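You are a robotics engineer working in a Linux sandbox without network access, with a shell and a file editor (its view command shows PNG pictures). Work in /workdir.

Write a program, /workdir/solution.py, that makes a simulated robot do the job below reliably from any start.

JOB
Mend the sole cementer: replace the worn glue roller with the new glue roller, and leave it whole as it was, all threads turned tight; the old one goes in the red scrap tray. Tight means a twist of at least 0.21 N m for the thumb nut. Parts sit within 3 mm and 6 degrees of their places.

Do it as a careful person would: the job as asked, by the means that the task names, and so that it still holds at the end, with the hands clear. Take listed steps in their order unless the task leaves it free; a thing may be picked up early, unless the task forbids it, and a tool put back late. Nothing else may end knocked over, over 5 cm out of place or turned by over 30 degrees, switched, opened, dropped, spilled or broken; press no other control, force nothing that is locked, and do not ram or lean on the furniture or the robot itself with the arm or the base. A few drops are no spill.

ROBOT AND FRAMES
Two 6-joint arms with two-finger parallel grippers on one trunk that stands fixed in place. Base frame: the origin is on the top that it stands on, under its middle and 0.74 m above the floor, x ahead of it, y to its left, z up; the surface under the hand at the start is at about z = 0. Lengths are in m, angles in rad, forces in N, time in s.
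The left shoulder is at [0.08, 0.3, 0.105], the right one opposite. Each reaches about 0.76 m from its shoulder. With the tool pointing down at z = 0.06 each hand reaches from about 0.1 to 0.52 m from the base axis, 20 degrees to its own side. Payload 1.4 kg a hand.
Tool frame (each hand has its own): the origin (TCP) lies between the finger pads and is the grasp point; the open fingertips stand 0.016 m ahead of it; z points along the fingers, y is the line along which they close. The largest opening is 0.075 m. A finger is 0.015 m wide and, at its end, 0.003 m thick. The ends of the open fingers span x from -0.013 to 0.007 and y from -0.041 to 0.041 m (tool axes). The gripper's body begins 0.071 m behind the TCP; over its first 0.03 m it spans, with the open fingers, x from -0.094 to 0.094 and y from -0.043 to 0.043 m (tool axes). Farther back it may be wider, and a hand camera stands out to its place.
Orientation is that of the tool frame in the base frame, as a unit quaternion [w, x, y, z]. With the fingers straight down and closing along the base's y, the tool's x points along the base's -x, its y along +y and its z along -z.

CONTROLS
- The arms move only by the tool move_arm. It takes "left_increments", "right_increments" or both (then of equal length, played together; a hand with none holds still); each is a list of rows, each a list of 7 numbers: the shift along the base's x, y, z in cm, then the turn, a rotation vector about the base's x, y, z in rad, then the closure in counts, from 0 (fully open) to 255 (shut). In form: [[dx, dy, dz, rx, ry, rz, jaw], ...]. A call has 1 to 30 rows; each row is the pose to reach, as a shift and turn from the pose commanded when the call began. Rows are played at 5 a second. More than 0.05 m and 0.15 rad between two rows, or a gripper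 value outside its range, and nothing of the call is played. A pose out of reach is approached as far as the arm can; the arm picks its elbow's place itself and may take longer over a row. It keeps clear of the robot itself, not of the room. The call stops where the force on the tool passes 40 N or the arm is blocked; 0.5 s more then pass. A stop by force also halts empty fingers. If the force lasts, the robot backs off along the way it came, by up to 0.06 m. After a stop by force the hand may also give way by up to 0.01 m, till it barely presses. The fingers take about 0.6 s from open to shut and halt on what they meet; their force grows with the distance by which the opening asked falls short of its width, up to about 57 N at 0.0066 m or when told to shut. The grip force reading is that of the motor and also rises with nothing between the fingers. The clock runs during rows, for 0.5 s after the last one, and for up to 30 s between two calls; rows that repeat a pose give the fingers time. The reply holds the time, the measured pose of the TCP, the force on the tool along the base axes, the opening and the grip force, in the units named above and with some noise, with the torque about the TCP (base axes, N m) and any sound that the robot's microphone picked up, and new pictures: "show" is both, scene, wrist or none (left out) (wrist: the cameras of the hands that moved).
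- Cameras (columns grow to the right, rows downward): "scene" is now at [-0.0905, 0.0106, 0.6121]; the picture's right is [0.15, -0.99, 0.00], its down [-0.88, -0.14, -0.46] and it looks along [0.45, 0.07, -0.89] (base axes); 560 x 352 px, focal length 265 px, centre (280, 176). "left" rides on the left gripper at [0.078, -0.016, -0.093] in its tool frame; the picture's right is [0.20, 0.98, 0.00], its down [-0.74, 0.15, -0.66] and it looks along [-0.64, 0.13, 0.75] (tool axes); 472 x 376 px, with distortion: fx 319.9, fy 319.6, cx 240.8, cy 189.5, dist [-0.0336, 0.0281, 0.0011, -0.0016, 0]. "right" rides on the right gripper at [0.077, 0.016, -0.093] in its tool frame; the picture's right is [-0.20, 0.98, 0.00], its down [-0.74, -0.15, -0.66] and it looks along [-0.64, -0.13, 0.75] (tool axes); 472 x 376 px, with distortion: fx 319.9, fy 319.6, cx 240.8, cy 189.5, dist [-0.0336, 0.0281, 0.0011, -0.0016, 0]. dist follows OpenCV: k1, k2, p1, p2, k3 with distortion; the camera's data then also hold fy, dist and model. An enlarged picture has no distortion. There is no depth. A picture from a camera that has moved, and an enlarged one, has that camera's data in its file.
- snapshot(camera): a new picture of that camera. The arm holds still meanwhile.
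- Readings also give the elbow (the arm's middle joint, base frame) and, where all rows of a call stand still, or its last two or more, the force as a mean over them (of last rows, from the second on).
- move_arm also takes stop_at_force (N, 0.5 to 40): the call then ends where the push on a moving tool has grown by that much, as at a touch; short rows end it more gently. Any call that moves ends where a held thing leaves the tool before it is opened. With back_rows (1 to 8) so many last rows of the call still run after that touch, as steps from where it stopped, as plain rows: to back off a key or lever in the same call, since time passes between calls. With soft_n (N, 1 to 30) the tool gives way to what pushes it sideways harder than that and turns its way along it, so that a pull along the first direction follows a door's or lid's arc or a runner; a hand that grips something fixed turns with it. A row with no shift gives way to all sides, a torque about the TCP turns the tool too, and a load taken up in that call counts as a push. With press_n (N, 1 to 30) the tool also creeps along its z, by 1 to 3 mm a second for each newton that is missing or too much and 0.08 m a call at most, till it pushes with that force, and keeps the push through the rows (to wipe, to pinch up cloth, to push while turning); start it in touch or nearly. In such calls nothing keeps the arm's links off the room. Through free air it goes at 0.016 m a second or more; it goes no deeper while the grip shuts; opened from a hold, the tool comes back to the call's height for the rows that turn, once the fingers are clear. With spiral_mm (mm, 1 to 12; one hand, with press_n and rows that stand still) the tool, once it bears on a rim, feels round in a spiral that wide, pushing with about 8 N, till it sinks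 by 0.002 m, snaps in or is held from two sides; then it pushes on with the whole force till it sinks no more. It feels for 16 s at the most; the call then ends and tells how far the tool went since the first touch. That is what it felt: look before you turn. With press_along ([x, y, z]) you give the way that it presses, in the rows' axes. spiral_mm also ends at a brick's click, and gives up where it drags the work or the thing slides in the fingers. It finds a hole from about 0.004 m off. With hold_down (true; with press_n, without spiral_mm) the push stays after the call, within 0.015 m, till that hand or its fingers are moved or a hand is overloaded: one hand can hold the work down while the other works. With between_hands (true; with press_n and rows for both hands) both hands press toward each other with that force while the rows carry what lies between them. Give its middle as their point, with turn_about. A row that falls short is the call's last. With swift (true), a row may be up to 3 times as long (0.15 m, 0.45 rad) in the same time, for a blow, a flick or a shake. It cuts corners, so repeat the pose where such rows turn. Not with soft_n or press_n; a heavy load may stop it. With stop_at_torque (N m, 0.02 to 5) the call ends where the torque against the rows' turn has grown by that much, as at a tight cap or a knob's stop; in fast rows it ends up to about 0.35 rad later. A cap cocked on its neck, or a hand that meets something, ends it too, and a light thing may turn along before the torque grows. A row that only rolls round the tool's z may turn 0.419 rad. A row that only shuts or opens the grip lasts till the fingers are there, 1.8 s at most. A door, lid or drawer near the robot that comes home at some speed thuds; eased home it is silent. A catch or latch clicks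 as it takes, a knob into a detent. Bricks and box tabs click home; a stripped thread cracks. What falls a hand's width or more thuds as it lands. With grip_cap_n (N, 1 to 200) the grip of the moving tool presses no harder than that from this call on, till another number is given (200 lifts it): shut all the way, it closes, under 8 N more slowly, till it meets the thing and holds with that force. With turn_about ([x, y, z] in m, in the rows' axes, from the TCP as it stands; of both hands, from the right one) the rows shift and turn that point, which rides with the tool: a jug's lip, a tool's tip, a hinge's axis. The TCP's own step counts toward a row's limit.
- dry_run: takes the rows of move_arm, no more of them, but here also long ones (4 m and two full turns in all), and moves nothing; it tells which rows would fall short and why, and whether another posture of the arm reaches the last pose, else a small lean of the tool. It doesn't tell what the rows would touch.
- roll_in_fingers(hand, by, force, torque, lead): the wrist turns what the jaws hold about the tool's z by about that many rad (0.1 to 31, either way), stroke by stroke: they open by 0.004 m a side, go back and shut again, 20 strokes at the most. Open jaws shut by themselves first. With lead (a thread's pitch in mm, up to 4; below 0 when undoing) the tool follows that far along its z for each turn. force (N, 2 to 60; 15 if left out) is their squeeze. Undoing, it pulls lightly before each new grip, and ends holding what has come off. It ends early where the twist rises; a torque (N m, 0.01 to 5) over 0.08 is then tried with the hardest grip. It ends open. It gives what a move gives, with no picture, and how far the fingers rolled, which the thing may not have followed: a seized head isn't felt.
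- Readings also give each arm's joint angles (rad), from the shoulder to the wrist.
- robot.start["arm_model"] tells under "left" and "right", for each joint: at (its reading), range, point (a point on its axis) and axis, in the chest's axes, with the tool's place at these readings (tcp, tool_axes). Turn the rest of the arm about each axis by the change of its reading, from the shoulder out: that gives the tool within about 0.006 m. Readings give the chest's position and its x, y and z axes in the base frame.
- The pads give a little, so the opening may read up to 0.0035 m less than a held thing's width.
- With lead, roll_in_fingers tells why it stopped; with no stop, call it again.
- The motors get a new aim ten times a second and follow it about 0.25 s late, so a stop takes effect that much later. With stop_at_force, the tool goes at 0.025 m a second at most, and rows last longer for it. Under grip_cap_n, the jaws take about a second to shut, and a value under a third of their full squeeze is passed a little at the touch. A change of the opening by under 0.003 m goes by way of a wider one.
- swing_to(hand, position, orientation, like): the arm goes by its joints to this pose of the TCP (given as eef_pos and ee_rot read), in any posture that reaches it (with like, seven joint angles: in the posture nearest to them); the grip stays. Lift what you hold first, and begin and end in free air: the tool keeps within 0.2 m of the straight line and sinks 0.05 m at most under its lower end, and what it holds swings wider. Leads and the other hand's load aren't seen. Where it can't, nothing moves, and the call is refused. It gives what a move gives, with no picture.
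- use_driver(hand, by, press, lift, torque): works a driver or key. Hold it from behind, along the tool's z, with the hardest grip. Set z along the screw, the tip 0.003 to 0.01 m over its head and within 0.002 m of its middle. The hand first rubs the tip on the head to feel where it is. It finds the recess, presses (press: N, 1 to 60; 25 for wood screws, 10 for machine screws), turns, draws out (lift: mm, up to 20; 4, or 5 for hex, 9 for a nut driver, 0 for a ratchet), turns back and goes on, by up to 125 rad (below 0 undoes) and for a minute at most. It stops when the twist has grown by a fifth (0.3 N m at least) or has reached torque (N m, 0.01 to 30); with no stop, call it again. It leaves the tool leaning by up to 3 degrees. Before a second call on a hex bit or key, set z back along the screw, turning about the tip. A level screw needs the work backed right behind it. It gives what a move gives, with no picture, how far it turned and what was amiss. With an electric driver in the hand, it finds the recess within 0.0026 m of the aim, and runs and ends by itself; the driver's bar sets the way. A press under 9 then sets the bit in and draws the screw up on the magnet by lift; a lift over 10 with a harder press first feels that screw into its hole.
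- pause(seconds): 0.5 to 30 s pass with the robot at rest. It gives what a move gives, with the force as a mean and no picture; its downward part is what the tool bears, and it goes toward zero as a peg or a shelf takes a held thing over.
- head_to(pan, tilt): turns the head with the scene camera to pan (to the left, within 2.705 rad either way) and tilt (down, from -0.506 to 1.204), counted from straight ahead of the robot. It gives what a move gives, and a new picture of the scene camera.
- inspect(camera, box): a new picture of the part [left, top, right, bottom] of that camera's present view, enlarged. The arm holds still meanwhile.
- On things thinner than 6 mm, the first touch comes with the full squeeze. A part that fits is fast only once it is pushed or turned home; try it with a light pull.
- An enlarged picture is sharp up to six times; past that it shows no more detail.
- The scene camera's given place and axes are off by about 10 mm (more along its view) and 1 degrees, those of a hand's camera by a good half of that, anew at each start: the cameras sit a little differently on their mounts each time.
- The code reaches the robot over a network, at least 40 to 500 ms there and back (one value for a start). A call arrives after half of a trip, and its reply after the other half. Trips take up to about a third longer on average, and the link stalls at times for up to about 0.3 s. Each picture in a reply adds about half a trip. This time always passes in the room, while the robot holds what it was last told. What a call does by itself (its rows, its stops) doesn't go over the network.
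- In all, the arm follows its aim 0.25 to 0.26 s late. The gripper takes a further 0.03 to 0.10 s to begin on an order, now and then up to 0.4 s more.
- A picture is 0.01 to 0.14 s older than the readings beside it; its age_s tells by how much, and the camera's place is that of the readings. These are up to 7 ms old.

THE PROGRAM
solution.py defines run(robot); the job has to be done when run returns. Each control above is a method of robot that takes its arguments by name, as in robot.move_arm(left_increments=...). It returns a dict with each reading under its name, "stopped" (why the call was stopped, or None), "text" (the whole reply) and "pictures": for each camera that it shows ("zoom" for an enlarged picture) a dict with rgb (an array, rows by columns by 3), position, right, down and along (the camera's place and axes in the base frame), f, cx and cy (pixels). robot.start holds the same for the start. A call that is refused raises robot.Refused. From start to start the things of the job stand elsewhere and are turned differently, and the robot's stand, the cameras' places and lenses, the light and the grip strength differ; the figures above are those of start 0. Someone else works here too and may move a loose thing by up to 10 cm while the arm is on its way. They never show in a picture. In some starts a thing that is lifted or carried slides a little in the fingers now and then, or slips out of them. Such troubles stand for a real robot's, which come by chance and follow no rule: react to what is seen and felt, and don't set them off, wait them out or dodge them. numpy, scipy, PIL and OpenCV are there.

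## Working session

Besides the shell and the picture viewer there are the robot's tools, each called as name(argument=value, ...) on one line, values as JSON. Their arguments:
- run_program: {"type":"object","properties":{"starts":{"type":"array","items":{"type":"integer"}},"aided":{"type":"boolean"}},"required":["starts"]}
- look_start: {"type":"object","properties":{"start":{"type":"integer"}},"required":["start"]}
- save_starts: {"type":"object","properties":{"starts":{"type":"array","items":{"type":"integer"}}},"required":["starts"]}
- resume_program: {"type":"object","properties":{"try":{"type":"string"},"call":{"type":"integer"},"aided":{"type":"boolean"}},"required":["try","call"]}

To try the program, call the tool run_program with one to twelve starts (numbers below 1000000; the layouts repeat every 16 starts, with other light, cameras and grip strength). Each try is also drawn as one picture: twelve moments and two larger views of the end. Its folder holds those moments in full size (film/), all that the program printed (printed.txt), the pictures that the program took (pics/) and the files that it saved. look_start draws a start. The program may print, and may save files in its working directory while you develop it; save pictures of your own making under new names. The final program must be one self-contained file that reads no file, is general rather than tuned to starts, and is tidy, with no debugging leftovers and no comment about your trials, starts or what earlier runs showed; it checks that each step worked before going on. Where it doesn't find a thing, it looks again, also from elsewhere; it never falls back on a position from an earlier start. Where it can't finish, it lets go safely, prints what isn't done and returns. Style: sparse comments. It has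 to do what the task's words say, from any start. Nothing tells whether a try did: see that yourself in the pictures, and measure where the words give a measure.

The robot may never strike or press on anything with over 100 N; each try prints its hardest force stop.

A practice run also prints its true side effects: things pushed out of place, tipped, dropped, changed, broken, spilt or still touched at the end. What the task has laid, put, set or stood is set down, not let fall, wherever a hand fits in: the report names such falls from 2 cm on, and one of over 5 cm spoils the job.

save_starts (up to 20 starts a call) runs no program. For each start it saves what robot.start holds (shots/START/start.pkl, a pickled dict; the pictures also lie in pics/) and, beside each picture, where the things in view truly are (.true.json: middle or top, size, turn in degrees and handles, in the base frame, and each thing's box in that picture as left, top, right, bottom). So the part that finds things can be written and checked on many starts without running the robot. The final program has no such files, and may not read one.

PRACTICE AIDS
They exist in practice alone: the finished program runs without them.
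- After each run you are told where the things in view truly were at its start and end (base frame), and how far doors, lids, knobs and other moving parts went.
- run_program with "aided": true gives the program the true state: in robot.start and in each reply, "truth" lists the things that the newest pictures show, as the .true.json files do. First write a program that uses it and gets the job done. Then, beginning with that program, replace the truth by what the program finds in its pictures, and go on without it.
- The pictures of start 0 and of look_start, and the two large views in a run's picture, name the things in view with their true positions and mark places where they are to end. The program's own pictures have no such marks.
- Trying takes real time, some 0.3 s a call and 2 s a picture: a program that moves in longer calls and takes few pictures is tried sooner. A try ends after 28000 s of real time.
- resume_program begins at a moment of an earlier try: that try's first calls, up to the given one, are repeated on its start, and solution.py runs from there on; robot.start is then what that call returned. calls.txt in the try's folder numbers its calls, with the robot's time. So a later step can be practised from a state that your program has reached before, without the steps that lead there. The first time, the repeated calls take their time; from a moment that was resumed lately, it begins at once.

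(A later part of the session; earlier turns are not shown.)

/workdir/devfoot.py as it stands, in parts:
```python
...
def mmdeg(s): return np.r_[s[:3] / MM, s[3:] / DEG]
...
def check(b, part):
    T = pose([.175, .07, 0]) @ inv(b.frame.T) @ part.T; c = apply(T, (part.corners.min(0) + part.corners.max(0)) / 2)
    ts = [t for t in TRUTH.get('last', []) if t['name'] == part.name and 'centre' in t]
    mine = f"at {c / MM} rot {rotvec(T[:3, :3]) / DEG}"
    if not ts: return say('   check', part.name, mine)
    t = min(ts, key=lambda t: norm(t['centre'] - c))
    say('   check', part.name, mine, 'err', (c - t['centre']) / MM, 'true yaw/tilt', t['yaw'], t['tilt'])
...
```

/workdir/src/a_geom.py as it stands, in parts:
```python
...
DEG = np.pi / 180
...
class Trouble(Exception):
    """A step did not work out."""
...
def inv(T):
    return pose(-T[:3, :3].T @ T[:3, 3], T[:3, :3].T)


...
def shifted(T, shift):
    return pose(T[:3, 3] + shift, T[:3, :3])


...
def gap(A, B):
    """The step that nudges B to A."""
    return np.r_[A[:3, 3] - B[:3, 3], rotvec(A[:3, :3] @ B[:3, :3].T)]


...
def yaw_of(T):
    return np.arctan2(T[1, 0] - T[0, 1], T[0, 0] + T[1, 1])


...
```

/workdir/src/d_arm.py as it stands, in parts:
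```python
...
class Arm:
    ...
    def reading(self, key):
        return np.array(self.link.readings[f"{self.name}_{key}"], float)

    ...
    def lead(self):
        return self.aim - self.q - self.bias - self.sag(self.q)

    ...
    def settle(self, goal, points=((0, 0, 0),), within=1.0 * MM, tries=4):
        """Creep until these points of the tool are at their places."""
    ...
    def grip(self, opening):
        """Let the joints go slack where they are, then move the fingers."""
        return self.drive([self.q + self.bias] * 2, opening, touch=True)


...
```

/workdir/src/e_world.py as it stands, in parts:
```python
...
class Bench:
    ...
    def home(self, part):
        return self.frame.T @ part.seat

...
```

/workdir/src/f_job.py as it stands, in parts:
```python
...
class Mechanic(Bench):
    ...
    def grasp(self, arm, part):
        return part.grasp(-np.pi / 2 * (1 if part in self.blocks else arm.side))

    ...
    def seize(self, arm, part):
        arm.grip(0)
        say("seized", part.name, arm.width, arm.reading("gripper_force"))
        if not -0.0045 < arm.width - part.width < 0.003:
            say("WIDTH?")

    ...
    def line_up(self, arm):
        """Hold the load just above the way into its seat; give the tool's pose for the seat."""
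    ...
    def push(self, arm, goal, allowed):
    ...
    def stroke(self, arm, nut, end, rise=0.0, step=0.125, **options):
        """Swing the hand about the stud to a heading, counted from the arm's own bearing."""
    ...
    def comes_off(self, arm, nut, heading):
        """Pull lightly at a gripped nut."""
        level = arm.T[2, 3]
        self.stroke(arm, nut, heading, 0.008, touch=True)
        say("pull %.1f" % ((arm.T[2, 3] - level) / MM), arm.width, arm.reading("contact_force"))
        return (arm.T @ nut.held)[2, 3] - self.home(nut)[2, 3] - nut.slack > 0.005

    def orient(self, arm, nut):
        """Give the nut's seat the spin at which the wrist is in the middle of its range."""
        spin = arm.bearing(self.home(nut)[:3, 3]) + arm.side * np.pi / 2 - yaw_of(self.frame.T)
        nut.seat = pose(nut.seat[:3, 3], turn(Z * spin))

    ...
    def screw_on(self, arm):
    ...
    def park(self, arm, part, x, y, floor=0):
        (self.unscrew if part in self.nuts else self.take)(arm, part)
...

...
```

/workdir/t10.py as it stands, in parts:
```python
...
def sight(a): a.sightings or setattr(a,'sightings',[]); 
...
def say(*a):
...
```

```bash
cd /workdir; cat src/f_job.py devfoot.py build.sh lg.sh resume.py
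```

```text
# ---------------------------------------------------------------- handling

def extents(bodies):
    corners = [apply(T, solid.corners()) for shape, T in bodies for solid in shape]
    return np.array([points.min(0) for points in corners]), np.array([points.max(0) for points in corners])


def hump(values):
    """The lowest profile over the values that only rises and then only falls."""
    return np.minimum(np.maximum.accumulate(values), np.maximum.accumulate(values[::-1])[::-1])


class Mechanic(Bench):
    """Takes parts out of the machine and puts them back."""

    PITCH = 1.25 * MM

    def headroom(self, arm, T, obstacles):
        """How far the hand and its load, at T, are above whatever is under them."""
        low, high = extents([(hand(arm.width), T)] + ([(arm.load.shape, T @ arm.load.held)] if arm.load else []))
        over = ((low[:, None] < obstacles[1] + 0.012) & (high[:, None] > obstacles[0] - 0.012))[..., :2].all(-1)
        return (low[:, 2] - (over * obstacles[1][:, 2]).max(1)).min()

    def travel(self, arm, goal, opening=None, clearance=0.012):
        """Go to above a pose, over everything in between, leaning the hand where the height needs it."""
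        obstacles = extents(self.bodies([arm.load]))
        way = arm.sweep(goal)
        tips = np.zeros(len(way))
        for _ in range(14):
            path = [arm.tipped(T, tip) for T, tip in zip(way, tips)]
            heights = hump([T[2, 3] + max(0, clearance - self.headroom(arm, T, obstacles)) for T in path])
            path = [shifted(T, Z * (height - T[2, 3])) for T, height in zip(path, heights)]
            short = np.array([not arm.reaches(T) for T in path])
            if not short.any():
                say("travel", arm.name, "top %.0f tip %.0f %.0f %.0f" % (heights.max() / MM, tips[0] / DEG, tips.max() / DEG, tips[-1] / DEG))
                return arm.move(*path, opening=opening)
            tips = hump(tips + short * 3 * DEG)
        raise Trouble(f"a place is out of the {arm.name} arm's reach")

    def rest(self, arm):
        self.travel(arm, pose(arm.shoulder * [1, 1, 0] + (0.22, 0.03 * arm.side, 0.17), hand_down(0, 10 * DEG)))

    def get_bearings(self, arm):
        """Look at the machine from three sides to learn how far the arm's readings are off."""
        self.calibrate_mount(arm)
        middle = self.frame.T[:3, 3]
        for aside, swing in ((0, -20), (0.03, 35), (-0.04, -50)):
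            heading = arm.bearing(middle) + arm.side * swing * DEG
            place = middle + turn(Z * arm.bearing(middle)) @ (-0.035, -arm.side * aside, 0.2)
            self.travel(arm, pose(place, hand_down(heading, 15 * DEG)), clearance=0.02 if arm.sightings else 0.045)
            self.sight(arm)
        if len(arm.sightings) < 2:
            raise Trouble(f"the {arm.name} hand's camera does not find the machine")

    def grasp(self, arm, part):
        return part.grasp(-np.pi / 2 * (1 if part in self.blocks else arm.side))

    def reach_for(self, arm, part):
        """Bring the open fingers round a part."""
        grasp = self.grasp(arm, part)
        self.travel(arm, part.T @ grasp, opening=part.width + 0.018)
        view = self.sight(arm)
        if not part.seated:
            self.measure(part, [view], spread([8, 8, 3], [2, 2, 8]))
            self.travel(arm, part.T @ grasp)
            self.measure(part, [self.sight(arm)], spread([3, 3, 2], [2, 2, 3]))
        goal = part.T @ grasp
        above = shifted(goal, Z * min(0.02, arm.T[2, 3] - goal[2, 3]))
        arm.move(above, goal, pace=0.015)
        self.sight(arm)
        arm.settle(goal, [part.pad])

    def take(self, arm, part):
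        self.reach_for(arm, part)
        self.seize(arm, part)
        seated, part.seated = part.seated, False
        arm.load, part.held = part, inv(arm.T) @ part.T
        self.lift(arm, part.depth + 0.004 if seated else 0.05 if part is self.new else 0.015)
        self.measure(part, [self.sight(arm)] + ([self.watch(part)] if seated else []), spread(2, 3))

    def seize(self, arm, part):
        arm.grip(0)
        say("seized", part.name, arm.width, arm.reading("gripper_force"))
        if not -0.0045 < arm.width - part.width < 0.003:
            say("WIDTH?")

    def lift(self, arm, height):
        start = arm.T
        for rise in np.linspace(0, height, int(height / 0.02) + 2)[1:]:
            arm.move(shifted(start, Z * rise), pace=0.008, touch=True)
            say("lift", mmdeg(gap(arm.T, shifted(start, Z * rise))), arm.reading("contact_force"), arm.width)

    def set_down(self, arm, T):
        part = arm.load
        goal = T @ inv(part.held)
        self.travel(arm, goal)
        self.measure(part, [self.sight(arm)], spread(1, 2))
        goal = T @ inv(part.held)
        arm.move(shifted(goal, Z * 0.008), pace=0.015)
        arm.settle(shifted(goal, Z * 0.006), within=1.5 * MM, tries=2)
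        for sink in np.arange(0.003, 0.025, 0.003):
            arm.move(shifted(goal, -Z * sink), pace=0.004, touch=True)
            say("down", sink, mmdeg(gap(arm.T, goal)), arm.reading("contact_force"))
            if arm.T[2, 3] - goal[2, 3] + sink > 0.003:
                break
        self.let_go(arm)

    def let_go(self, arm):
        part = arm.load
        arm.move(arm.T, touch=True)
        part.T, arm.load = arm.T @ part.held, None
        arm.grip(part.width + 0.016)
        self.travel(arm, arm.T)
        self.measure(part, [self.sight(arm)], spread(3, 3))

    def lag(self, arm, goal):
        """How far the highest corner of the load has stayed above its place."""
        corners = apply(arm.load.held, arm.load.corners)
        return (apply(arm.T, corners) - apply(goal, corners))[:, 2].max()

    def wiggle(self, arm, goal, radius):
        angles = np.arange(1, 19) * np.pi / 3
        path = [nudged(goal, np.r_[np.cos(a), np.sin(a), 0, 0, 0, 3 * np.sin(1.5 * a)] * radius * a / angles[-1])
                for a in angles]
        arm.move(*path, goal, touch=True)

    def line_up(self, arm):
        """Hold the load just above the way into its seat; give the tool's pose for the seat."""
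        part = arm.load
        self.travel(arm, self.home(part) @ inv(part.held))
        self.measure(part, [self.sight(arm), self.watch(part)], spread(3, 4))
        hover = shifted(self.home(part) @ inv(part.held), Z * (part.depth + 0.007))
        arm.settle(shifted(hover, Z * (arm.T[2, 3] - hover[2, 3] - 0.004)), apply(part.held, part.corners), 2 * MM)
        arm.move(hover, pace=0.01)
        self.measure(part, [self.sight(arm), self.watch(part)], spread(1, 1))
        return self.home(part) @ inv(part.held)

    def insert(self, arm):
        part = arm.load
        for attempt in range(12):
            if attempt % 4 == 0:
                seat = self.line_up(arm)
            aim = shifted(seat, np.r_[RNG.normal(0, 0.1 * attempt * MM, 2), 0])
            arm.move(shifted(aim, Z * (part.depth + 0.003)), pace=0.004)
            arm.settle(shifted(aim, Z * (part.depth + 0.0025)), apply(part.held, part.corners))
            say("hover", mmdeg(gap(arm.T @ part.held, self.home(part))))
            if self.push(arm, shifted(aim, Z * (part.depth - 0.008)), 0.005):
                break
        else:
            raise Trouble(f"the {part.name} does not go into its place")
        for height in np.linspace(part.depth - 0.008, -0.003, int(part.depth / 0.015) + 2)[1:]:
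            if not self.push(arm, shifted(seat, Z * height), 0.0055):
                if height > 0:
                    raise Trouble(f"the {part.name} jams")
                arm.grip(part.width + 0.016)
                arm.move(shifted(seat, Z * height), touch=True)
                say("open", mmdeg(gap(arm.T, seat)), arm.reading("contact_force"), arm.reading("ft_torque") * 100)
        self.let_go(arm)
        self.measure(part, [self.sight(arm), self.watch(part)], spread(2, 2))
        part.seated = True

    def push(self, arm, goal, allowed):
        arm.move(goal, pace=0.004, touch=True)
        say("push %.1f" % (self.lag(arm, goal) / MM), mmdeg(gap(arm.T @ arm.load.held, self.home(arm.load))), arm.reading("contact_force"))
        if self.lag(arm, goal) > allowed:
            self.wiggle(arm, shifted(goal, Z * (self.lag(arm, goal) - 0.004)), 0.004)
            arm.move(goal, pace=0.004, touch=True)
            say("wiggled %.1f" % (self.lag(arm, goal) / MM), mmdeg(gap(arm.T @ arm.load.held, self.home(arm.load))), arm.reading("contact_force"))
        return self.lag(arm, goal) <= allowed

    def stroke(self, arm, nut, end, rise=0.0, step=0.125, **options):
        """Swing the hand about the stud to a heading, counted from the arm's own bearing."""
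        grasp = self.grasp(arm, nut)
        if arm.load:
            grasp = inv(nut.aligned(nut.held, inv(grasp)))
        T = shifted(self.home(nut), Z * (nut.slack + rise))
        start = yaw_of(arm.T @ inv(T @ grasp))
        headings = np.linspace(start, end, int(abs(end - start) / step) + 2)[1:]
        return arm.follow([T @ pose(rotation=turn(Z * heading)) @ grasp for heading in headings], **options)

    def comes_off(self, arm, nut, heading):
        """Pull lightly at a gripped nut."""
        level = arm.T[2, 3]
        self.stroke(arm, nut, heading, 0.008, touch=True)
        say("pull %.1f" % ((arm.T[2, 3] - level) / MM), arm.width, arm.reading("contact_force"))
        return (arm.T @ nut.held)[2, 3] - self.home(nut)[2, 3] - nut.slack > 0.005

    def orient(self, arm, nut):
        """Give the nut's seat the spin at which the wrist is in the middle of its range."""
        spin = arm.bearing(self.home(nut)[:3, 3]) + arm.side * np.pi / 2 - yaw_of(self.frame.T)
        nut.seat = pose(nut.seat[:3, 3], turn(Z * spin))

    def unscrew(self, arm, nut):
        self.orient(arm, nut)
        nut.T = self.home(nut)
        self.reach_for(arm, nut)
        swing, nut.slack = 88 * DEG, 0
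        for count in range(40):
            self.stroke(arm, nut, -swing, step=0.25, swift=True)
            if count % 4 == 0:
                self.sight(arm)
                self.stroke(arm, nut, -swing)
            self.seize(arm, nut)
            nut.held = inv(arm.T) @ shifted(self.home(nut), Z * nut.slack)
            self.stroke(arm, nut, swing, 0.002, touch=True)
            nut.slack = min(nut.slack + 0.95 * self.PITCH * swing / np.pi, 0.0075)
            if count >= 10:
                if self.comes_off(arm, nut, swing):
                    break
                self.stroke(arm, nut, swing, touch=True)
            arm.grip(0.042)
        say("strokes", count + 1)
        nut.seated, arm.load = False, nut
        nut.held = nut.aligned(nut.held, inv(self.grasp(arm, nut)))

    def screw_on(self, arm):
        nut = arm.load
        swing = 88 * DEG
        self.orient(arm, nut)
        for attempt in range(5):
            seat = self.line_up(arm)
            nut.slack = 0.0075
            arm.settle(shifted(seat, Z * (nut.depth + 0.0025)), [nut.pad])
            say("hover", mmdeg(gap(arm.T @ nut.held, self.home(nut))))
            self.push(arm, shifted(seat, Z * (nut.slack - 0.002)), 0.0035)
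            self.sight(arm); check(self, nut)
            self.stroke(arm, nut, swing, -0.002, touch=True)
            say("backed", mmdeg(gap(arm.T @ nut.held, self.home(nut))))
            self.stroke(arm, nut, -swing, -0.003, touch=True)
            say("turned", mmdeg(gap(arm.T @ nut.held, self.home(nut))), arm.reading("ft_torque") * 100)
            self.sight(arm); check(self, nut)
            if not self.comes_off(arm, nut, -swing):
                break
        else:
            raise Trouble("the thumb nut does not take the thread")
        self.stroke(arm, nut, -swing, touch=True)
        arm.load, nut.T = None, self.home(nut)
        for count in range(15):
            nut.slack = max(nut.slack - 0.95 * self.PITCH * swing / np.pi, 0)
            nut.T = shifted(self.home(nut), Z * nut.slack)
            arm.grip(0.042)
            self.stroke(arm, nut, swing, step=0.25, swift=True)
            if count % 4 == 0 or count > 9:
                self.sight(arm); check(self, nut)
                self.stroke(arm, nut, swing)
            self.seize(arm, nut)
            for end in ([-swing] if count < 10 else np.linspace(swing, -swing, 13)[1:]):
                self.stroke(arm, nut, end, -0.001, touch=True)
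                say(count, "%.0f %.1f" % (end / DEG, (yaw_of(arm.T @ inv(nut.T @ self.grasp(arm, nut))) - end) / DEG), arm.reading("ft_torque") * 100, arm.width)
            if arm.reading("ft_torque")[2] > 0.25:
                break
        self.sight(arm); check(self, nut)
        arm.grip(0.042)
        self.stroke(arm, nut, 0, step=0.25, swift=True)
        nut.seated = True

    def park(self, arm, part, x, y, floor=0):
        (self.unscrew if part in self.nuts else self.take)(arm, part)
        self.set_down(arm, part.resting(self.frame.T @ pose((x * MM, y * MM, 0), part.aligned(part.seat, np.eye(4))[:3, :3]), floor * MM))

    def scrap(self, arm, part):
        self.take(arm, part)
        self.lift(arm, 0.07)
        self.locate(self.tray, "red")
        ways = [part.resting(pose(self.tray.T[:3, 3], turn(Z * (yaw_of(self.tray.T) + flip))), 0.004) for flip in (0, np.pi)]
        T = min(ways, key=lambda T: abs(arm.joints_for(T @ inv(part.held), arm.zero)[5]))
        self.travel(arm, shifted(T @ inv(part.held), Z * 0.04))
        before = self.tray.T
        self.measure(self.tray, [self.sight(arm)], spread([10, 10, 3], [1, 1, 5]))
        self.set_down(arm, self.tray.T @ inv(before) @ T)

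    def mount(self, arm, part):
        self.take(arm, part)
        (self.screw_on if part in self.nuts else self.insert)(arm)

    def steps(self):
        left, right = self.arms
        return [(self.locate_machine,), (self.get_bearings, left), (self.park, left, self.nuts[0], 170, -50), (self.rest, left),
                (self.get_bearings, right), (self.park, right, self.nuts[1], 170, -145), (self.rest, right),
                (self.park, left, self.plate, 100, -2, 12), (self.rest, left),
                (self.park, right, self.pressure, 0, -235), (self.park, right, self.blocks[1], 172, -235), (self.rest, right),
                (self.park, left, self.blocks[0], 172, 40),
                (self.scrap, left, self.worn), (self.rest, left), (self.locate, self.new, "orange"), (self.mount, right, self.new),
                (self.mount, right, self.blocks[1]), (self.rest, right), (self.mount, left, self.blocks[0]), (self.rest, left),
                (self.mount, right, self.pressure), (self.rest, right), (self.mount, left, self.plate),
                (self.mount, left, self.nuts[0]), (self.rest, left), (self.mount, right, self.nuts[1]), (self.rest, right)]


def run(robot):
    mechanic = Mechanic(robot)
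    for step, *arguments in staged(mechanic, mechanic.steps()):
        step(*arguments)

# ---- dev
import pickle, re, time, traceback, copy
np.set_printoptions(precision=1, suppress=True, linewidth=200)
LOG = []; NOTES = []; LINES = []; TRUTH = {}
def say(*a):
    LINES.append(f"[{len(LOG)}] " + " ".join(str(x) for x in a))
def mmdeg(s): return np.r_[s[:3] / MM, s[3:] / DEG]
def note(kind, name, match, T=None, view=None, bodies=None, others=()):
    say(f"#{len(NOTES)}" if view is not None and bodies else "", kind, name, "%.2f" % match, mmdeg(gap(T, np.eye(4))) if T is not None else "")
    if view is not None and bodies:
        pack = lambda bs: [([(type(s).__name__, s.__dict__) for s in sh], T) for sh, T in bs]
        NOTES.append(dict(kind=kind, name=name, match=match, call=view.call, cam=view.cam, T=view.T.copy(), hidden=cv2.imencode('.png', view.hidden)[1], bodies=pack(bodies), others=pack(others)))
_vi = View.__init__
def _vinit(self, p):
    _vi(self, p); self.call, self.cam = p.get('call'), p.get('cam')
View.__init__ = _vinit
def truth(name):
    return [(np.round(np.array(t['centre']) * 1e3).astype(int).tolist(), t['yaw'], t['tilt']) for t in TRUTH.get('last', []) if t['name'] == name and 'centre' in t]
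STATES = {}
def check(b, part):
    T = pose([.175, .07, 0]) @ inv(b.frame.T) @ part.T; c = apply(T, (part.corners.min(0) + part.corners.max(0)) / 2)
    ts = [t for t in TRUTH.get('last', []) if t['name'] == part.name and 'centre' in t]
    mine = f"at {c / MM} rot {rotvec(T[:3, :3]) / DEG}"
    if not ts: return say('   check', part.name, mine)
    t = min(ts, key=lambda t: norm(t['centre'] - c))
    say('   check', part.name, mine, 'err', (c - t['centre']) / MM, 'true yaw/tilt', t['yaw'], t['tilt'])
AK = 'q lead play travel opening sightings mount states inverse weights'.split()
def staged(b, steps):
    first = 0
    if globals().get('RESUME'):
        s = RESUME['state']; first = s['k']
        for a, d in zip(b.arms, s['arms']): a.__dict__.update(d); a.load = b.parts[d['load']] if d['load'] is not None else None
        for p, d in zip(b.parts, s['parts']): p.__dict__.update(d)
        b.__dict__.update(s['bench']); b.overview()
        first = RESUME.get('first', first)
    for k, step in list(enumerate(list(steps) + [None]))[first:]:
        STATES[k] = copy.deepcopy(dict(k=k, call=len(LOG), readings={x: y for x, y in b.link.readings.items() if x != 'pictures'},
            bench={x: y for x, y in b.__dict__.items() if isinstance(y, np.ndarray)},
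            arms=[{**{x: getattr(a, x) for x in AK if hasattr(a, x)}, 'load': b.parts.index(a.load) if a.load else None} for a in b.arms],
            parts=[{x: getattr(p, x) for x in ('T', 'held', 'seated')} for p in b.parts]))
        if step is None or k > globals().get('LAST', 99): return
        say(f"===== step {k} t={b.link.readings['time']}", [getattr(x, '__name__', None) or getattr(x, 'name', x) for x in step])
        yield step
class Spy:
    def __init__(s, r): s.r = r; s.start = {**RESUME['state']['readings'], **r.start} if globals().get('RESUME') else r.start; s.Refused = r.Refused
    def __getattr__(s, name):
        def f(**k):
            r = getattr(s.r, name)(**k)
            for c, p in r.get('pictures', {}).items(): p['call'], p['cam'] = len(LOG), c
            q = dict(r); q['pictures'] = {c: {**p, 'rgb': cv2.imencode('.jpg', np.ascontiguousarray(p['rgb'][..., ::-1]), [1, 97, cv2.IMWRITE_JPEG_SAMPLING_FACTOR, cv2.IMWRITE_JPEG_SAMPLING_FACTOR_444])[1]} for c, p in r.get('pictures', {}).items()}
            LOG.append((name, k, q))
            if name not in ('snapshot', 'inspect'): TRUTH['last'] = []
            if r.get('truth') and r.get('pictures'): TRUTH['last'] = TRUTH.get('last', []) + [t for t in r['truth'] if t not in TRUTH.get('last', [])]
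            ex = [l for l in r['text'].split('\n') if not re.match(r'(left_|right_|chest|time|head|left joints allow|right joints allow|taken|[\d.]+ times|.*mean over)', l)]
            if ex or r['stopped']: say('   >>', name, r['stopped'], ex)
            return r
        return f
_run = globals().get('trial') or run
def run(robot):
    t0 = time.time(); c0 = time.process_time()
    try: _run(Spy(robot))
    except Exception: say(traceback.format_exc()); print('CRASH')
    finally:
        say('real %.0f cpu %.0f' % (time.time() - t0, time.process_time() - c0))
        open('log.txt', 'w').write('\n'.join(LINES) + '\n')
        pickle.dump(dict(start={k: v for k, v in Spy(robot).start.items() if k != 'pictures'}, log=LOG, notes=NOTES, states=STATES), open('log.pkl', 'wb'))
#!/bin/bash
cd /workdir; cat src/*.py $1 devfoot.py > solution.py; python3 -m py_compile solution.py
#!/bin/bash
# lg.sh RUN [exclude-regex]
grep -v "${2:-travel\| watch }" runs/$1/log.txt | cut -c1-190 | sed 's/  */ /g; s/\[ /[/g; s/ \]/]/g; s/true yaw.tilt//' | awk '{k=$0; sub(/#[0-9]+/,"",k); if(k!=p) print; p=k}'
# resume.py RUNGLOB step [last] [first] -> writes res.py (give it to build.sh), prints the call number
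import sys,glob,pickle,base64,zlib
d=glob.glob('runs/'+sys.argv[1])[-1]; R=pickle.load(open(d+'/log.pkl','rb')); s=R['states'][int(sys.argv[2])]
n=len(open(d+'/calls.txt').read().strip().split('\n')); last=int(open(d+'/calls.txt').read().strip().split('\n')[-1].split()[0])
D=dict(state=s)
if len(sys.argv)>4: D['first']=int(sys.argv[4])
open('res.py','w').write(f"\nimport pickle,base64,zlib\nRESUME=pickle.loads(zlib.decompress(base64.b64decode({base64.b64encode(zlib.compress(pickle.dumps(D)))!r})))\nLAST={sys.argv[3] if len(sys.argv)>3 else 99}\n")
print(d,'call',s['call']+last-len(R['log']))
```

```bash
cd /workdir; python3 - <<'E'
s=open('src/f_job.py').read()
a=s.index("    def screw_on(self, arm):"); b=s.index("    def park(self")
s=s[:a]+'''    def screw_on(self, arm):
        nut = arm.load
        swing = 88 * DEG
        self.orient(arm, nut)
        for attempt in range(5):
            seat = self.line_up(arm)
            nut.slack = 0.0075
            arm.settle(shifted(seat, Z * (nut.depth + 0.0025)), [nut.pad])
            say("hover", mmdeg(gap(arm.T @ nut.held, self.home(nut))))
            self.push(arm, shifted(seat, Z * (nut.slack - 0.002)), 0.0035)
            self.stroke(arm, nut, -swing, -0.003, touch=True)
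            say("turned", mmdeg(gap(arm.T @ nut.held, self.home(nut))), arm.reading("ft_torque") * 100)
            self.sight(arm); check(self, nut)
            if not self.comes_off(arm, nut, -swing):
                break
        else:
            raise Trouble("the thumb nut does not take the thread")
        self.stroke(arm, nut, -swing, touch=True)
        arm.load, nut.T = None, self.home(nut)
        for count in range(25):
            nut.slack = max(nut.slack - 0.95 * self.PITCH * swing / np.pi, 0)
            nut.T = shifted(self.home(nut), Z * nut.slack)
            arm.grip(0.042)
            self.stroke(arm, nut, swing, step=0.25, swift=True)
            if count % 4 == 0:
                self.sight(arm); check(self, nut)
                self.stroke(arm, nut, swing)
            self.seize(arm, nut)
            if self.stroke(arm, nut, -swing, -0.001, touch=True, stop_at_torque=0.12)["stopped"] and self.tighten(arm, nut):
                break
        else:
            raise Trouble("the thumb nut does not come tight")
        say("strokes", count + 1)
        self.sight(arm); check(self, nut)
        arm.grip(0.042)
        self.stroke(arm, nut, 0, step=0.25, swift=True)
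        nut.seated, nut.T = True, self.home(nut)

    def tighten(self, arm, nut):
        twists = [0]
        for heading in np.arange(yaw_of(arm.T @ inv(self.home(nut) @ self.grasp(arm, nut))), -92 * DEG, -4 * DEG)[1:]:
            self.stroke(arm, nut, heading, -0.001, touch=True)
            twists.append(arm.reading("ft_torque")[2])
            say("twist %.0f" % (heading / DEG), twists[-1], "j6 %.1f" % (arm.lead[5] / DEG), arm.width)
            if min(twists[-2:]) > 0.42:
                return True
        return False

'''+s[b:]
open('src/f_job.py','w').write(s)
d=open('devfoot.py').read()
d=d.replace("AK = 'q lead play","AK = 'q aim bias play")
open('devfoot.py','w').write(d)
E
./build.sh; cat t10.py
```

```text
# kinematic dry check of the steps with a perfect fake robot
exec(open("dev.py").read())
R=loadrun('010_start6'); b=Mechanic(FakeRobot(R['start'])); b.frame.T=M0
for p in b.stack: p.T=b.home(p); p.seated=True
b.new.T=pose((.269,-.21,.03),turn(X*7*DEG))
def follow(self,path,opening=None,touch=False,**o):
    for T in path:
        if T is not None:
            if not self.reaches(T): print('  UNREACHABLE',self.name,T[:3,3],self.joints_for(T))
            self.q=self.joints_for(T)
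    if opening is not None: self.link.readings[self.name+'_width']=opening
    return dict(stopped=None)
Arm.follow=follow
def sight(a): a.sightings or setattr(a,'sightings',[]); 
b.sight=sight; b.watch=lambda p:None; b.measure=lambda *a:True; b.calibrate_mount=lambda a:True
def say(*a):
    if a[0]=='travel': print(*a[2:],end='; ')
def truth(n): pass
b.locate=lambda *a:None; b.tray.T=pose((.226,.383,0),turn(Z*-27*DEG))
for st,*ar in b.steps()[1:]:
    t=time.time(); print('\n',st.__name__,[getattr(x,'name',x) for x in ar],end=' ')
    try: st(*ar)
    except Trouble as e: print('TROUBLE',e)
```

run_program(starts=[100,101,102,103,104,105,106,107,108,109,110,111], aided=true)

```text
start 100: the program ran to its end; ended at 594 s after 280 calls; force stops 0; side effects: gr roller worn is still touched; picture: runs/015_start100/film.png
truly, at the start (base frame, m): new glue roller middle [0.269, -0.206, 0.03], turned -90.0 degrees; bridge plate middle [0.175, 0.07, 0.132], turned -90.0 degrees; gap block middle [0.175, -0.014, 0.094], turned -90.0 degrees; gap block middle [0.175, 0.154, 0.094], turned 90.0 degrees; thumb nut middle [0.151, 0.004, 0.134], turned -90.0 degrees; thumb nut middle [0.199, 0.136, 0.134], turned -90.0 degrees; worn glue roller middle [0.175, 0.074, 0.052], turned -90.0 degrees; red scrap tray top [0.379, 0.39, 0.004], turned -106.0 degrees; scrap tray middle [0.379, 0.39, 0.018], turned -106.0 degrees; leaflet middle [0.511, -0.029, 0.133], turned -81.0 degrees
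truly, at the end (base frame, m): new glue roller middle [0.269, -0.206, 0.03], turned -90.0 degrees; pressure roller middle [0.178, -0.165, 0.017], turned -90.0 degrees; bridge plate middle [0.276, 0.069, 0.026], turned -90.0 degrees; gap block middle [0.348, -0.167, 0.03], turned -90.0 degrees; thumb nut middle [0.348, -0.077, 0.008], turned -34.0 degrees; thumb nut middle [0.342, 0.021, 0.008], turned -93.0 degrees; worn glue roller middle [0.176, 0.072, 0.143], turned -90.0 degrees; leaflet middle [0.511, -0.029, 0.133], turned -81.0 degrees
CRASH

start 101: the program ran to its end; ended at 192 s after 91 calls; force stops 0; side effects: none; picture: runs/015_start101/film.png
truly, at the start (base frame, m): new glue roller middle [0.269, -0.206, 0.03], turned -90.0 degrees; bridge plate middle [0.175, 0.07, 0.132], turned -90.0 degrees; gap block middle [0.175, -0.014, 0.094], turned -90.0 degrees; gap block middle [0.175, 0.154, 0.094], turned 90.0 degrees; thumb nut middle [0.151, 0.004, 0.134], turned -90.0 degrees; thumb nut middle [0.199, 0.136, 0.134], turned -90.0 degrees; worn glue roller middle [0.175, 0.074, 0.052], turned -90.0 degrees; red scrap tray top [0.245, 0.396, 0.004], turned -96.0 degrees; leaflet middle [0.504, 0.167, 0.133], turned -86.0 degrees; scrap tray middle [0.245, 0.396, 0.018], turned -96.0 degrees
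truly, at the end (base frame, m): new glue roller middle [0.269, -0.206, 0.03], turned -90.0 degrees; bridge plate middle [0.175, 0.07, 0.132], turned -90.0 degrees; gap block middle [0.175, -0.014, 0.094], turned -90.0 degrees; gap block middle [0.175, 0.154, 0.094], turned 90.0 degrees; thumb nut middle [0.151, 0.004, 0.134], turned -90.0 degrees; thumb nut middle [0.35, 0.022, 0.008], turned -79.0 degrees; worn glue roller middle [0.175, 0.074, 0.052], turned -90.0 degrees; leaflet middle [0.504, 0.167, 0.133], turned -86.0 degrees; scrap tray middle [0.245, 0.396, 0.018], turned -96.0 degrees
CRASH

start 102: the program ran to its end; ended at 713 s after 472 calls; force stops 1, the hardest at 45 N; side effects: gr bridge is still touched; picture: runs/015_start102/film.png
truly, at the start (base frame, m): new glue roller middle [0.269, -0.206, 0.03], turned -90.0 degrees; bridge plate middle [0.175, 0.07, 0.132], turned -90.0 degrees; gap block middle [0.175, -0.014, 0.094], turned -90.0 degrees; gap block middle [0.175, 0.154, 0.094], turned 90.0 degrees; thumb nut middle [0.151, 0.004, 0.134], turned -90.0 degrees; thumb nut middle [0.199, 0.136, 0.134], turned -90.0 degrees; worn glue roller middle [0.175, 0.074, 0.052], turned -90.0 degrees; red scrap tray top [0.281, 0.352, 0.004], turned -88.0 degrees; scrap tray middle [0.281, 0.352, 0.018], turned -88.0 degrees; leaflet middle [0.499, 0.072, 0.133], turned -86.0 degrees; heel block middle [-0.05, 0.29, 0.032], turned 179.0 degrees
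truly, at the end (base frame, m): new glue roller middle [0.175, 0.075, 0.052], turned -90.0 degrees; bridge plate middle [0.175, 0.071, 0.132], turned -90.0 degrees; gap block middle [0.175, -0.014, 0.094], turned -91.0 degrees; gap block middle [0.176, 0.155, 0.094], turned 90.0 degrees; thumb nut middle [0.349, -0.076, 0.008], turned -40.0 degrees; thumb nut middle [0.343, 0.02, 0.008], turned -93.0 degrees; worn glue roller middle [0.279, 0.349, 0.026], turned 92.0 degrees; red scrap tray top [0.281, 0.352, 0.004], turned -88.0 degrees; leaflet middle [0.499, 0.072, 0.133], turned -86.0 degrees; scrap tray middle [0.281, 0.352, 0.018], turned -88.0 degrees; heel block middle [-0.05, 0.29, 0.032], turned 179.0 degrees
CRASH

start 103: the program ran to its end; ended at 394 s after 179 calls; force stops 1, the hardest at 40 N; side effects: gr bridge is still touched; picture: runs/015_start103/film.png
truly, at the start (base frame, m): new glue roller middle [0.269, -0.206, 0.03], turned -90.0 degrees; bridge plate middle [0.175, 0.07, 0.132], turned -90.0 degrees; gap block middle [0.175, -0.014, 0.094], turned -90.0 degrees; gap block middle [0.175, 0.154, 0.094], turned 90.0 degrees; thumb nut middle [0.151, 0.004, 0.134], turned -90.0 degrees; thumb nut middle [0.199, 0.136, 0.134], turned -90.0 degrees; worn glue roller middle [0.175, 0.074, 0.052], turned -90.0 degrees; scrap tray middle [0.262, 0.409, 0.018], turned -92.0 degrees; leaflet middle [0.519, 0.105, 0.133], turned -93.0 degrees
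truly, at the end (base frame, m): new glue roller middle [0.269, -0.206, 0.03], turned -90.0 degrees; bridge plate middle [0.175, 0.07, 0.132], turned -90.0 degrees; gap block middle [0.175, -0.014, 0.094], turned -90.0 degrees; gap block middle [0.175, 0.154, 0.094], turned 90.0 degrees; thumb nut middle [0.347, -0.078, 0.008], turned -31.0 degrees; thumb nut middle [0.344, 0.021, 0.008], turned -94.0 degrees; worn glue roller middle [0.175, 0.074, 0.052], turned -90.0 degrees; red scrap tray top [0.262, 0.409, 0.004], turned -92.0 degrees; leaflet middle [0.519, 0.105, 0.133], turned -93.0 degrees; heel block middle [-0.05, 0.29, 0.032], turned 179.0 degrees; scrap tray middle [0.262, 0.409, 0.018], turned -92.0 degrees
CRASH

start 104: the program ran to its end; ended at 450 s after 181 calls; force stops 1, the hardest at 40 N; side effects: none; picture: runs/015_start104/film.png
truly, at the start (base frame, m): new glue roller middle [0.269, -0.206, 0.03], turned -90.0 degrees; bridge plate middle [0.175, 0.07, 0.132], turned -90.0 degrees; gap block middle [0.175, -0.014, 0.094], turned -90.0 degrees; gap block middle [0.175, 0.154, 0.094], turned 90.0 degrees; thumb nut middle [0.151, 0.004, 0.134], turned -90.0 degrees; thumb nut middle [0.199, 0.136, 0.134], turned -90.0 degrees; worn glue roller middle [0.175, 0.074, 0.052], turned -90.0 degrees; red scrap tray top [0.338, 0.359, 0.004], turned -102.0 degrees; scrap tray middle [0.338, 0.359, 0.018], turned -102.0 degrees; leaflet middle [0.539, 0.144, 0.133], turned -90.0 degrees
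truly, at the end (base frame, m): new glue roller middle [0.269, -0.206, 0.03], turned -90.0 degrees; bridge plate middle [0.175, 0.07, 0.132], turned -90.0 degrees; gap block middle [0.175, -0.014, 0.094], turned -90.0 degrees; gap block middle [0.175, 0.154, 0.094], turned 90.0 degrees; thumb nut middle [0.351, -0.079, 0.008], turned -46.0 degrees; thumb nut middle [0.347, 0.016, 0.008], turned -88.0 degrees; worn glue roller middle [0.175, 0.074, 0.052], turned -90.0 degrees; red scrap tray top [0.338, 0.359, 0.004], turned -102.0 degrees; heel block middle [-0.05, 0.29, 0.032], turned 179.0 degrees; scrap tray middle [0.338, 0.359, 0.018], turned -102.0 degrees; leaflet middle [0.539, 0.144, 0.133], turned -90.0 degrees
CRASH

start 105: the program ran to its end; ended at 367 s after 168 calls; force stops 0; side effects: none; picture: runs/015_start105/film.png
truly, at the start (base frame, m): new glue roller middle [0.269, -0.206, 0.03], turned -90.0 degrees; bridge plate middle [0.175, 0.07, 0.132], turned -90.0 degrees; gap block middle [0.175, -0.014, 0.094], turned -90.0 degrees; gap block middle [0.175, 0.154, 0.094], turned 90.0 degrees; thumb nut middle [0.151, 0.004, 0.134], turned -90.0 degrees; thumb nut middle [0.199, 0.136, 0.134], turned -90.0 degrees; worn glue roller middle [0.175, 0.074, 0.052], turned -90.0 degrees; red scrap tray top [0.232, 0.4, 0.004], turned -68.0 degrees; scrap tray middle [0.232, 0.4, 0.018], turned -68.0 degrees; leaflet middle [0.495, 0.121, 0.133], turned -83.0 degrees; heel block middle [-0.05, 0.29, 0.032], turned 179.0 degrees
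truly, at the end (base frame, m): new glue roller middle [0.269, -0.206, 0.03], turned -90.0 degrees; bridge plate middle [0.175, 0.07, 0.132], turned -90.0 degrees; gap block middle [0.175, -0.014, 0.094], turned -90.0 degrees; gap block middle [0.175, 0.154, 0.094], turned 90.0 degrees; thumb nut middle [0.224, -0.125, 0.008], turned -44.0 degrees; thumb nut middle [0.344, 0.024, 0.008], turned -89.0 degrees; worn glue roller middle [0.175, 0.074, 0.052], turned -90.0 degrees; red scrap tray top [0.232, 0.4, 0.004], turned -68.0 degrees; scrap tray middle [0.232, 0.4, 0.018], turned -68.0 degrees; leaflet middle [0.495, 0.121, 0.133], turned -83.0 degrees; heel block middle [-0.05, 0.29, 0.032], turned 179.0 degrees
CRASH

start 106: the program ran to its end; ended at 1256 s after 667 calls; force stops 0; side effects: none; picture: runs/015_start106/film.png
truly, at the start (base frame, m): new glue roller middle [0.269, -0.206, 0.03], turned -90.0 degrees; bridge plate middle [0.175, 0.07, 0.132], turned -90.0 degrees; gap block middle [0.175, -0.014, 0.094], turned -90.0 degrees; gap block middle [0.175, 0.154, 0.094], turned 90.0 degrees; thumb nut middle [0.151, 0.004, 0.134], turned -90.0 degrees; thumb nut middle [0.199, 0.136, 0.134], turned -90.0 degrees; worn glue roller middle [0.175, 0.074, 0.052], turned -90.0 degrees; red scrap tray top [0.309, 0.386, 0.004], turned -113.0 degrees; scrap tray middle [0.309, 0.386, 0.018], turned -113.0 degrees; leaflet middle [0.531, 0.008, 0.133], turned -90.0 degrees
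truly, at the end (base frame, m): new glue roller middle [0.175, 0.073, 0.052], turned -90.0 degrees; bridge plate middle [0.175, 0.07, 0.132], turned -90.0 degrees; gap block middle [0.175, -0.014, 0.094], turned -90.0 degrees; gap block middle [0.175, 0.155, 0.094], turned 90.0 degrees; thumb nut middle [0.151, 0.004, 0.133], turned -88.0 degrees; thumb nut middle [0.199, 0.136, 0.133], turned -78.0 degrees; worn glue roller middle [0.302, 0.382, 0.026], turned 69.0 degrees; scrap tray middle [0.309, 0.386, 0.018], turned -113.0 degrees; heel block middle [-0.05, 0.29, 0.032], turned 179.0 degrees; leaflet middle [0.531, 0.008, 0.133], turned -90.0 degrees

start 107: the program ran to its end; ended at 1154 s after 654 calls; force stops 0; side effects: none; picture: runs/015_start107/film.png
truly, at the start (base frame, m): new glue roller middle [0.269, -0.206, 0.03], turned -90.0 degrees; bridge plate middle [0.175, 0.07, 0.132], turned -90.0 degrees; gap block middle [0.175, -0.014, 0.094], turned -90.0 degrees; gap block middle [0.175, 0.154, 0.094], turned 90.0 degrees; thumb nut middle [0.151, 0.004, 0.134], turned -90.0 degrees; thumb nut middle [0.199, 0.136, 0.134], turned -90.0 degrees; worn glue roller middle [0.175, 0.074, 0.052], turned -90.0 degrees; red scrap tray top [0.248, 0.392, 0.004], turned -81.0 degrees; scrap tray middle [0.248, 0.392, 0.018], turned -81.0 degrees; leaflet middle [0.503, 0.14, 0.133], turned -83.0 degrees; heel block middle [-0.05, 0.29, 0.032], turned 179.0 degrees
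truly, at the end (base frame, m): new glue roller middle [0.176, 0.075, 0.052], turned -90.0 degrees; bridge plate middle [0.175, 0.071, 0.132], turned -90.0 degrees; gap block middle [0.175, -0.013, 0.094], turned -90.0 degrees; gap block middle [0.175, 0.154, 0.094], turned 90.0 degrees; thumb nut middle [0.151, 0.004, 0.133], turned -90.0 degrees; thumb nut middle [0.199, 0.136, 0.133], turned -79.0 degrees; worn glue roller middle [0.243, 0.386, 0.026], turned 99.0 degrees; red scrap tray top [0.248, 0.392, 0.004], turned -81.0 degrees; scrap tray middle [0.248, 0.392, 0.018], turned -81.0 degrees; leaflet middle [0.503, 0.14, 0.133], turned -83.0 degrees; heel block middle [-0.05, 0.29, 0.032], turned 179.0 degrees

start 108: the program ran to its end; ended at 471 s after 210 calls; force stops 0; side effects: gr press is still touched; picture: runs/015_start108/film.png
truly, at the start (base frame, m): new glue roller middle [0.269, -0.206, 0.03], turned -90.0 degrees; bridge plate middle [0.175, 0.07, 0.132], turned -90.0 degrees; gap block middle [0.175, -0.014, 0.094], turned -90.0 degrees; gap block middle [0.175, 0.154, 0.094], turned 90.0 degrees; thumb nut middle [0.151, 0.004, 0.134], turned -90.0 degrees; thumb nut middle [0.199, 0.136, 0.134], turned -90.0 degrees; worn glue roller middle [0.175, 0.074, 0.052], turned -90.0 degrees; leaflet middle [0.532, 0.141, 0.133], turned -94.0 degrees; scrap tray middle [0.249, 0.405, 0.018], turned -107.0 degrees
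truly, at the end (base frame, m): new glue roller middle [0.269, -0.206, 0.03], turned -90.0 degrees; pressure roller middle [0.175, 0.072, 0.126], turned -90.0 degrees; bridge plate middle [0.277, 0.068, 0.026], turned -90.0 degrees; gap block middle [0.175, -0.014, 0.094], turned -90.0 degrees; gap block middle [0.175, 0.154, 0.094], turned 90.0 degrees; thumb nut middle [0.35, -0.078, 0.008], turned -44.0 degrees; thumb nut middle [0.345, 0.022, 0.008], turned -89.0 degrees; worn glue roller middle [0.175, 0.074, 0.052], turned -90.0 degrees; red scrap tray top [0.249, 0.405, 0.004], turned -107.0 degrees; scrap tray middle [0.249, 0.405, 0.018], turned -107.0 degrees; leaflet middle [0.532, 0.141, 0.133], turned -94.0 degrees; heel block middle [-0.05, 0.29, 0.032], turned 179.0 degrees
CRASH

start 109: the program ran to its end; ended at 381 s after 184 calls; force stops 1, the hardest at 40 N; side effects: none; picture: runs/015_start109/film.png
truly, at the start (base frame, m): new glue roller middle [0.269, -0.206, 0.03], turned -90.0 degrees; bridge plate middle [0.175, 0.07, 0.132], turned -90.0 degrees; gap block middle [0.175, -0.014, 0.094], turned -90.0 degrees; gap block middle [0.175, 0.154, 0.094], turned 90.0 degrees; thumb nut middle [0.151, 0.004, 0.134], turned -90.0 degrees; thumb nut middle [0.199, 0.136, 0.134], turned -90.0 degrees; worn glue roller middle [0.175, 0.074, 0.052], turned -90.0 degrees; scrap tray middle [0.245, 0.425, 0.018], turned -73.0 degrees; leaflet middle [0.533, 0.007, 0.133], turned -86.0 degrees
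truly, at the end (base frame, m): new glue roller middle [0.269, -0.206, 0.03], turned -90.0 degrees; bridge plate middle [0.175, 0.07, 0.132], turned -90.0 degrees; gap block middle [0.175, -0.014, 0.094], turned -90.0 degrees; gap block middle [0.175, 0.154, 0.094], turned 90.0 degrees; thumb nut middle [0.351, -0.078, 0.008], turned -32.0 degrees; thumb nut middle [0.348, 0.021, 0.008], turned -86.0 degrees; worn glue roller middle [0.175, 0.074, 0.052], turned -90.0 degrees; red scrap tray top [0.245, 0.425, 0.004], turned -73.0 degrees; heel block middle [-0.05, 0.29, 0.032], turned 179.0 degrees; leaflet middle [0.533, 0.007, 0.133], turned -86.0 degrees; scrap tray middle [0.245, 0.425, 0.018], turned -73.0 degrees
CRASH

start 110: the program ran to its end; ended at 483 s after 256 calls; force stops 0; side effects: none; picture: runs/015_start110/film.png
truly, at the start (base frame, m): new glue roller middle [0.269, -0.206, 0.03], turned -90.0 degrees; bridge plate middle [0.175, 0.07, 0.132], turned -90.0 degrees; gap block middle [0.175, -0.014, 0.094], turned -90.0 degrees; gap block middle [0.175, 0.154, 0.094], turned 90.0 degrees; thumb nut middle [0.151, 0.004, 0.134], turned -90.0 degrees; thumb nut middle [0.199, 0.136, 0.134], turned -90.0 degrees; worn glue roller middle [0.175, 0.074, 0.052], turned -90.0 degrees; red scrap tray top [0.312, 0.396, 0.004], turned -75.0 degrees; scrap tray middle [0.312, 0.396, 0.018], turned -75.0 degrees; leaflet middle [0.512, 0.038, 0.133], turned -87.0 degrees
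truly, at the end (base frame, m): new glue roller middle [0.269, -0.206, 0.03], turned -90.0 degrees; pressure roller middle [0.173, -0.165, 0.017], turned -90.0 degrees; bridge plate middle [0.275, 0.071, 0.026], turned -90.0 degrees; gap block middle [0.346, -0.166, 0.03], turned -90.0 degrees; gap block middle [0.174, 0.154, 0.094], turned 91.0 degrees; thumb nut middle [0.346, -0.075, 0.008], turned -41.0 degrees; thumb nut middle [0.342, 0.023, 0.008], turned -92.0 degrees; worn glue roller middle [0.175, 0.074, 0.052], turned -90.0 degrees; red scrap tray top [0.312, 0.396, 0.004], turned -75.0 degrees; heel block middle [-0.05, 0.29, 0.032], turned 179.0 degrees; scrap tray middle [0.312, 0.396, 0.018], turned -75.0 degrees; leaflet middle [0.512, 0.038, 0.133], turned -87.0 degrees
CRASH

start 111: the program ran to its end; ended at 1064 s after 669 calls; force stops 0; side effects: none; picture: runs/015_start111/film.png
truly, at the start (base frame, m): new glue roller middle [0.269, -0.206, 0.03], turned -90.0 degrees; bridge plate middle [0.175, 0.07, 0.132], turned -90.0 degrees; gap block middle [0.175, -0.014, 0.094], turned -90.0 degrees; gap block middle [0.175, 0.154, 0.094], turned 90.0 degrees; thumb nut middle [0.151, 0.004, 0.134], turned -90.0 degrees; thumb nut middle [0.199, 0.136, 0.134], turned -90.0 degrees; worn glue roller middle [0.175, 0.074, 0.052], turned -90.0 degrees; red scrap tray top [0.354, 0.397, 0.004], turned -70.0 degrees; scrap tray middle [0.354, 0.397, 0.018], turned -70.0 degrees; leaflet middle [0.515, -0.031, 0.133], turned -91.0 degrees
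truly, at the end (base frame, m): new glue roller middle [0.175, 0.074, 0.052], turned -90.0 degrees; bridge plate middle [0.175, 0.07, 0.132], turned -90.0 degrees; gap block middle [0.176, -0.014, 0.094], turned -90.0 degrees; gap block middle [0.174, 0.154, 0.094], turned 90.0 degrees; thumb nut middle [0.282, -0.082, 0.008], turned -42.0 degrees; thumb nut middle [0.199, 0.136, 0.133], turned -83.0 degrees; worn glue roller middle [0.351, 0.388, 0.026], turned 110.0 degrees; red scrap tray top [0.354, 0.397, 0.004], turned -70.0 degrees; scrap tray middle [0.354, 0.397, 0.018], turned -70.0 degrees; leaflet middle [0.515, -0.031, 0.133], turned -91.0 degrees; heel block middle [-0.05, 0.29, 0.032], turned 179.0 degrees
CRASH
```

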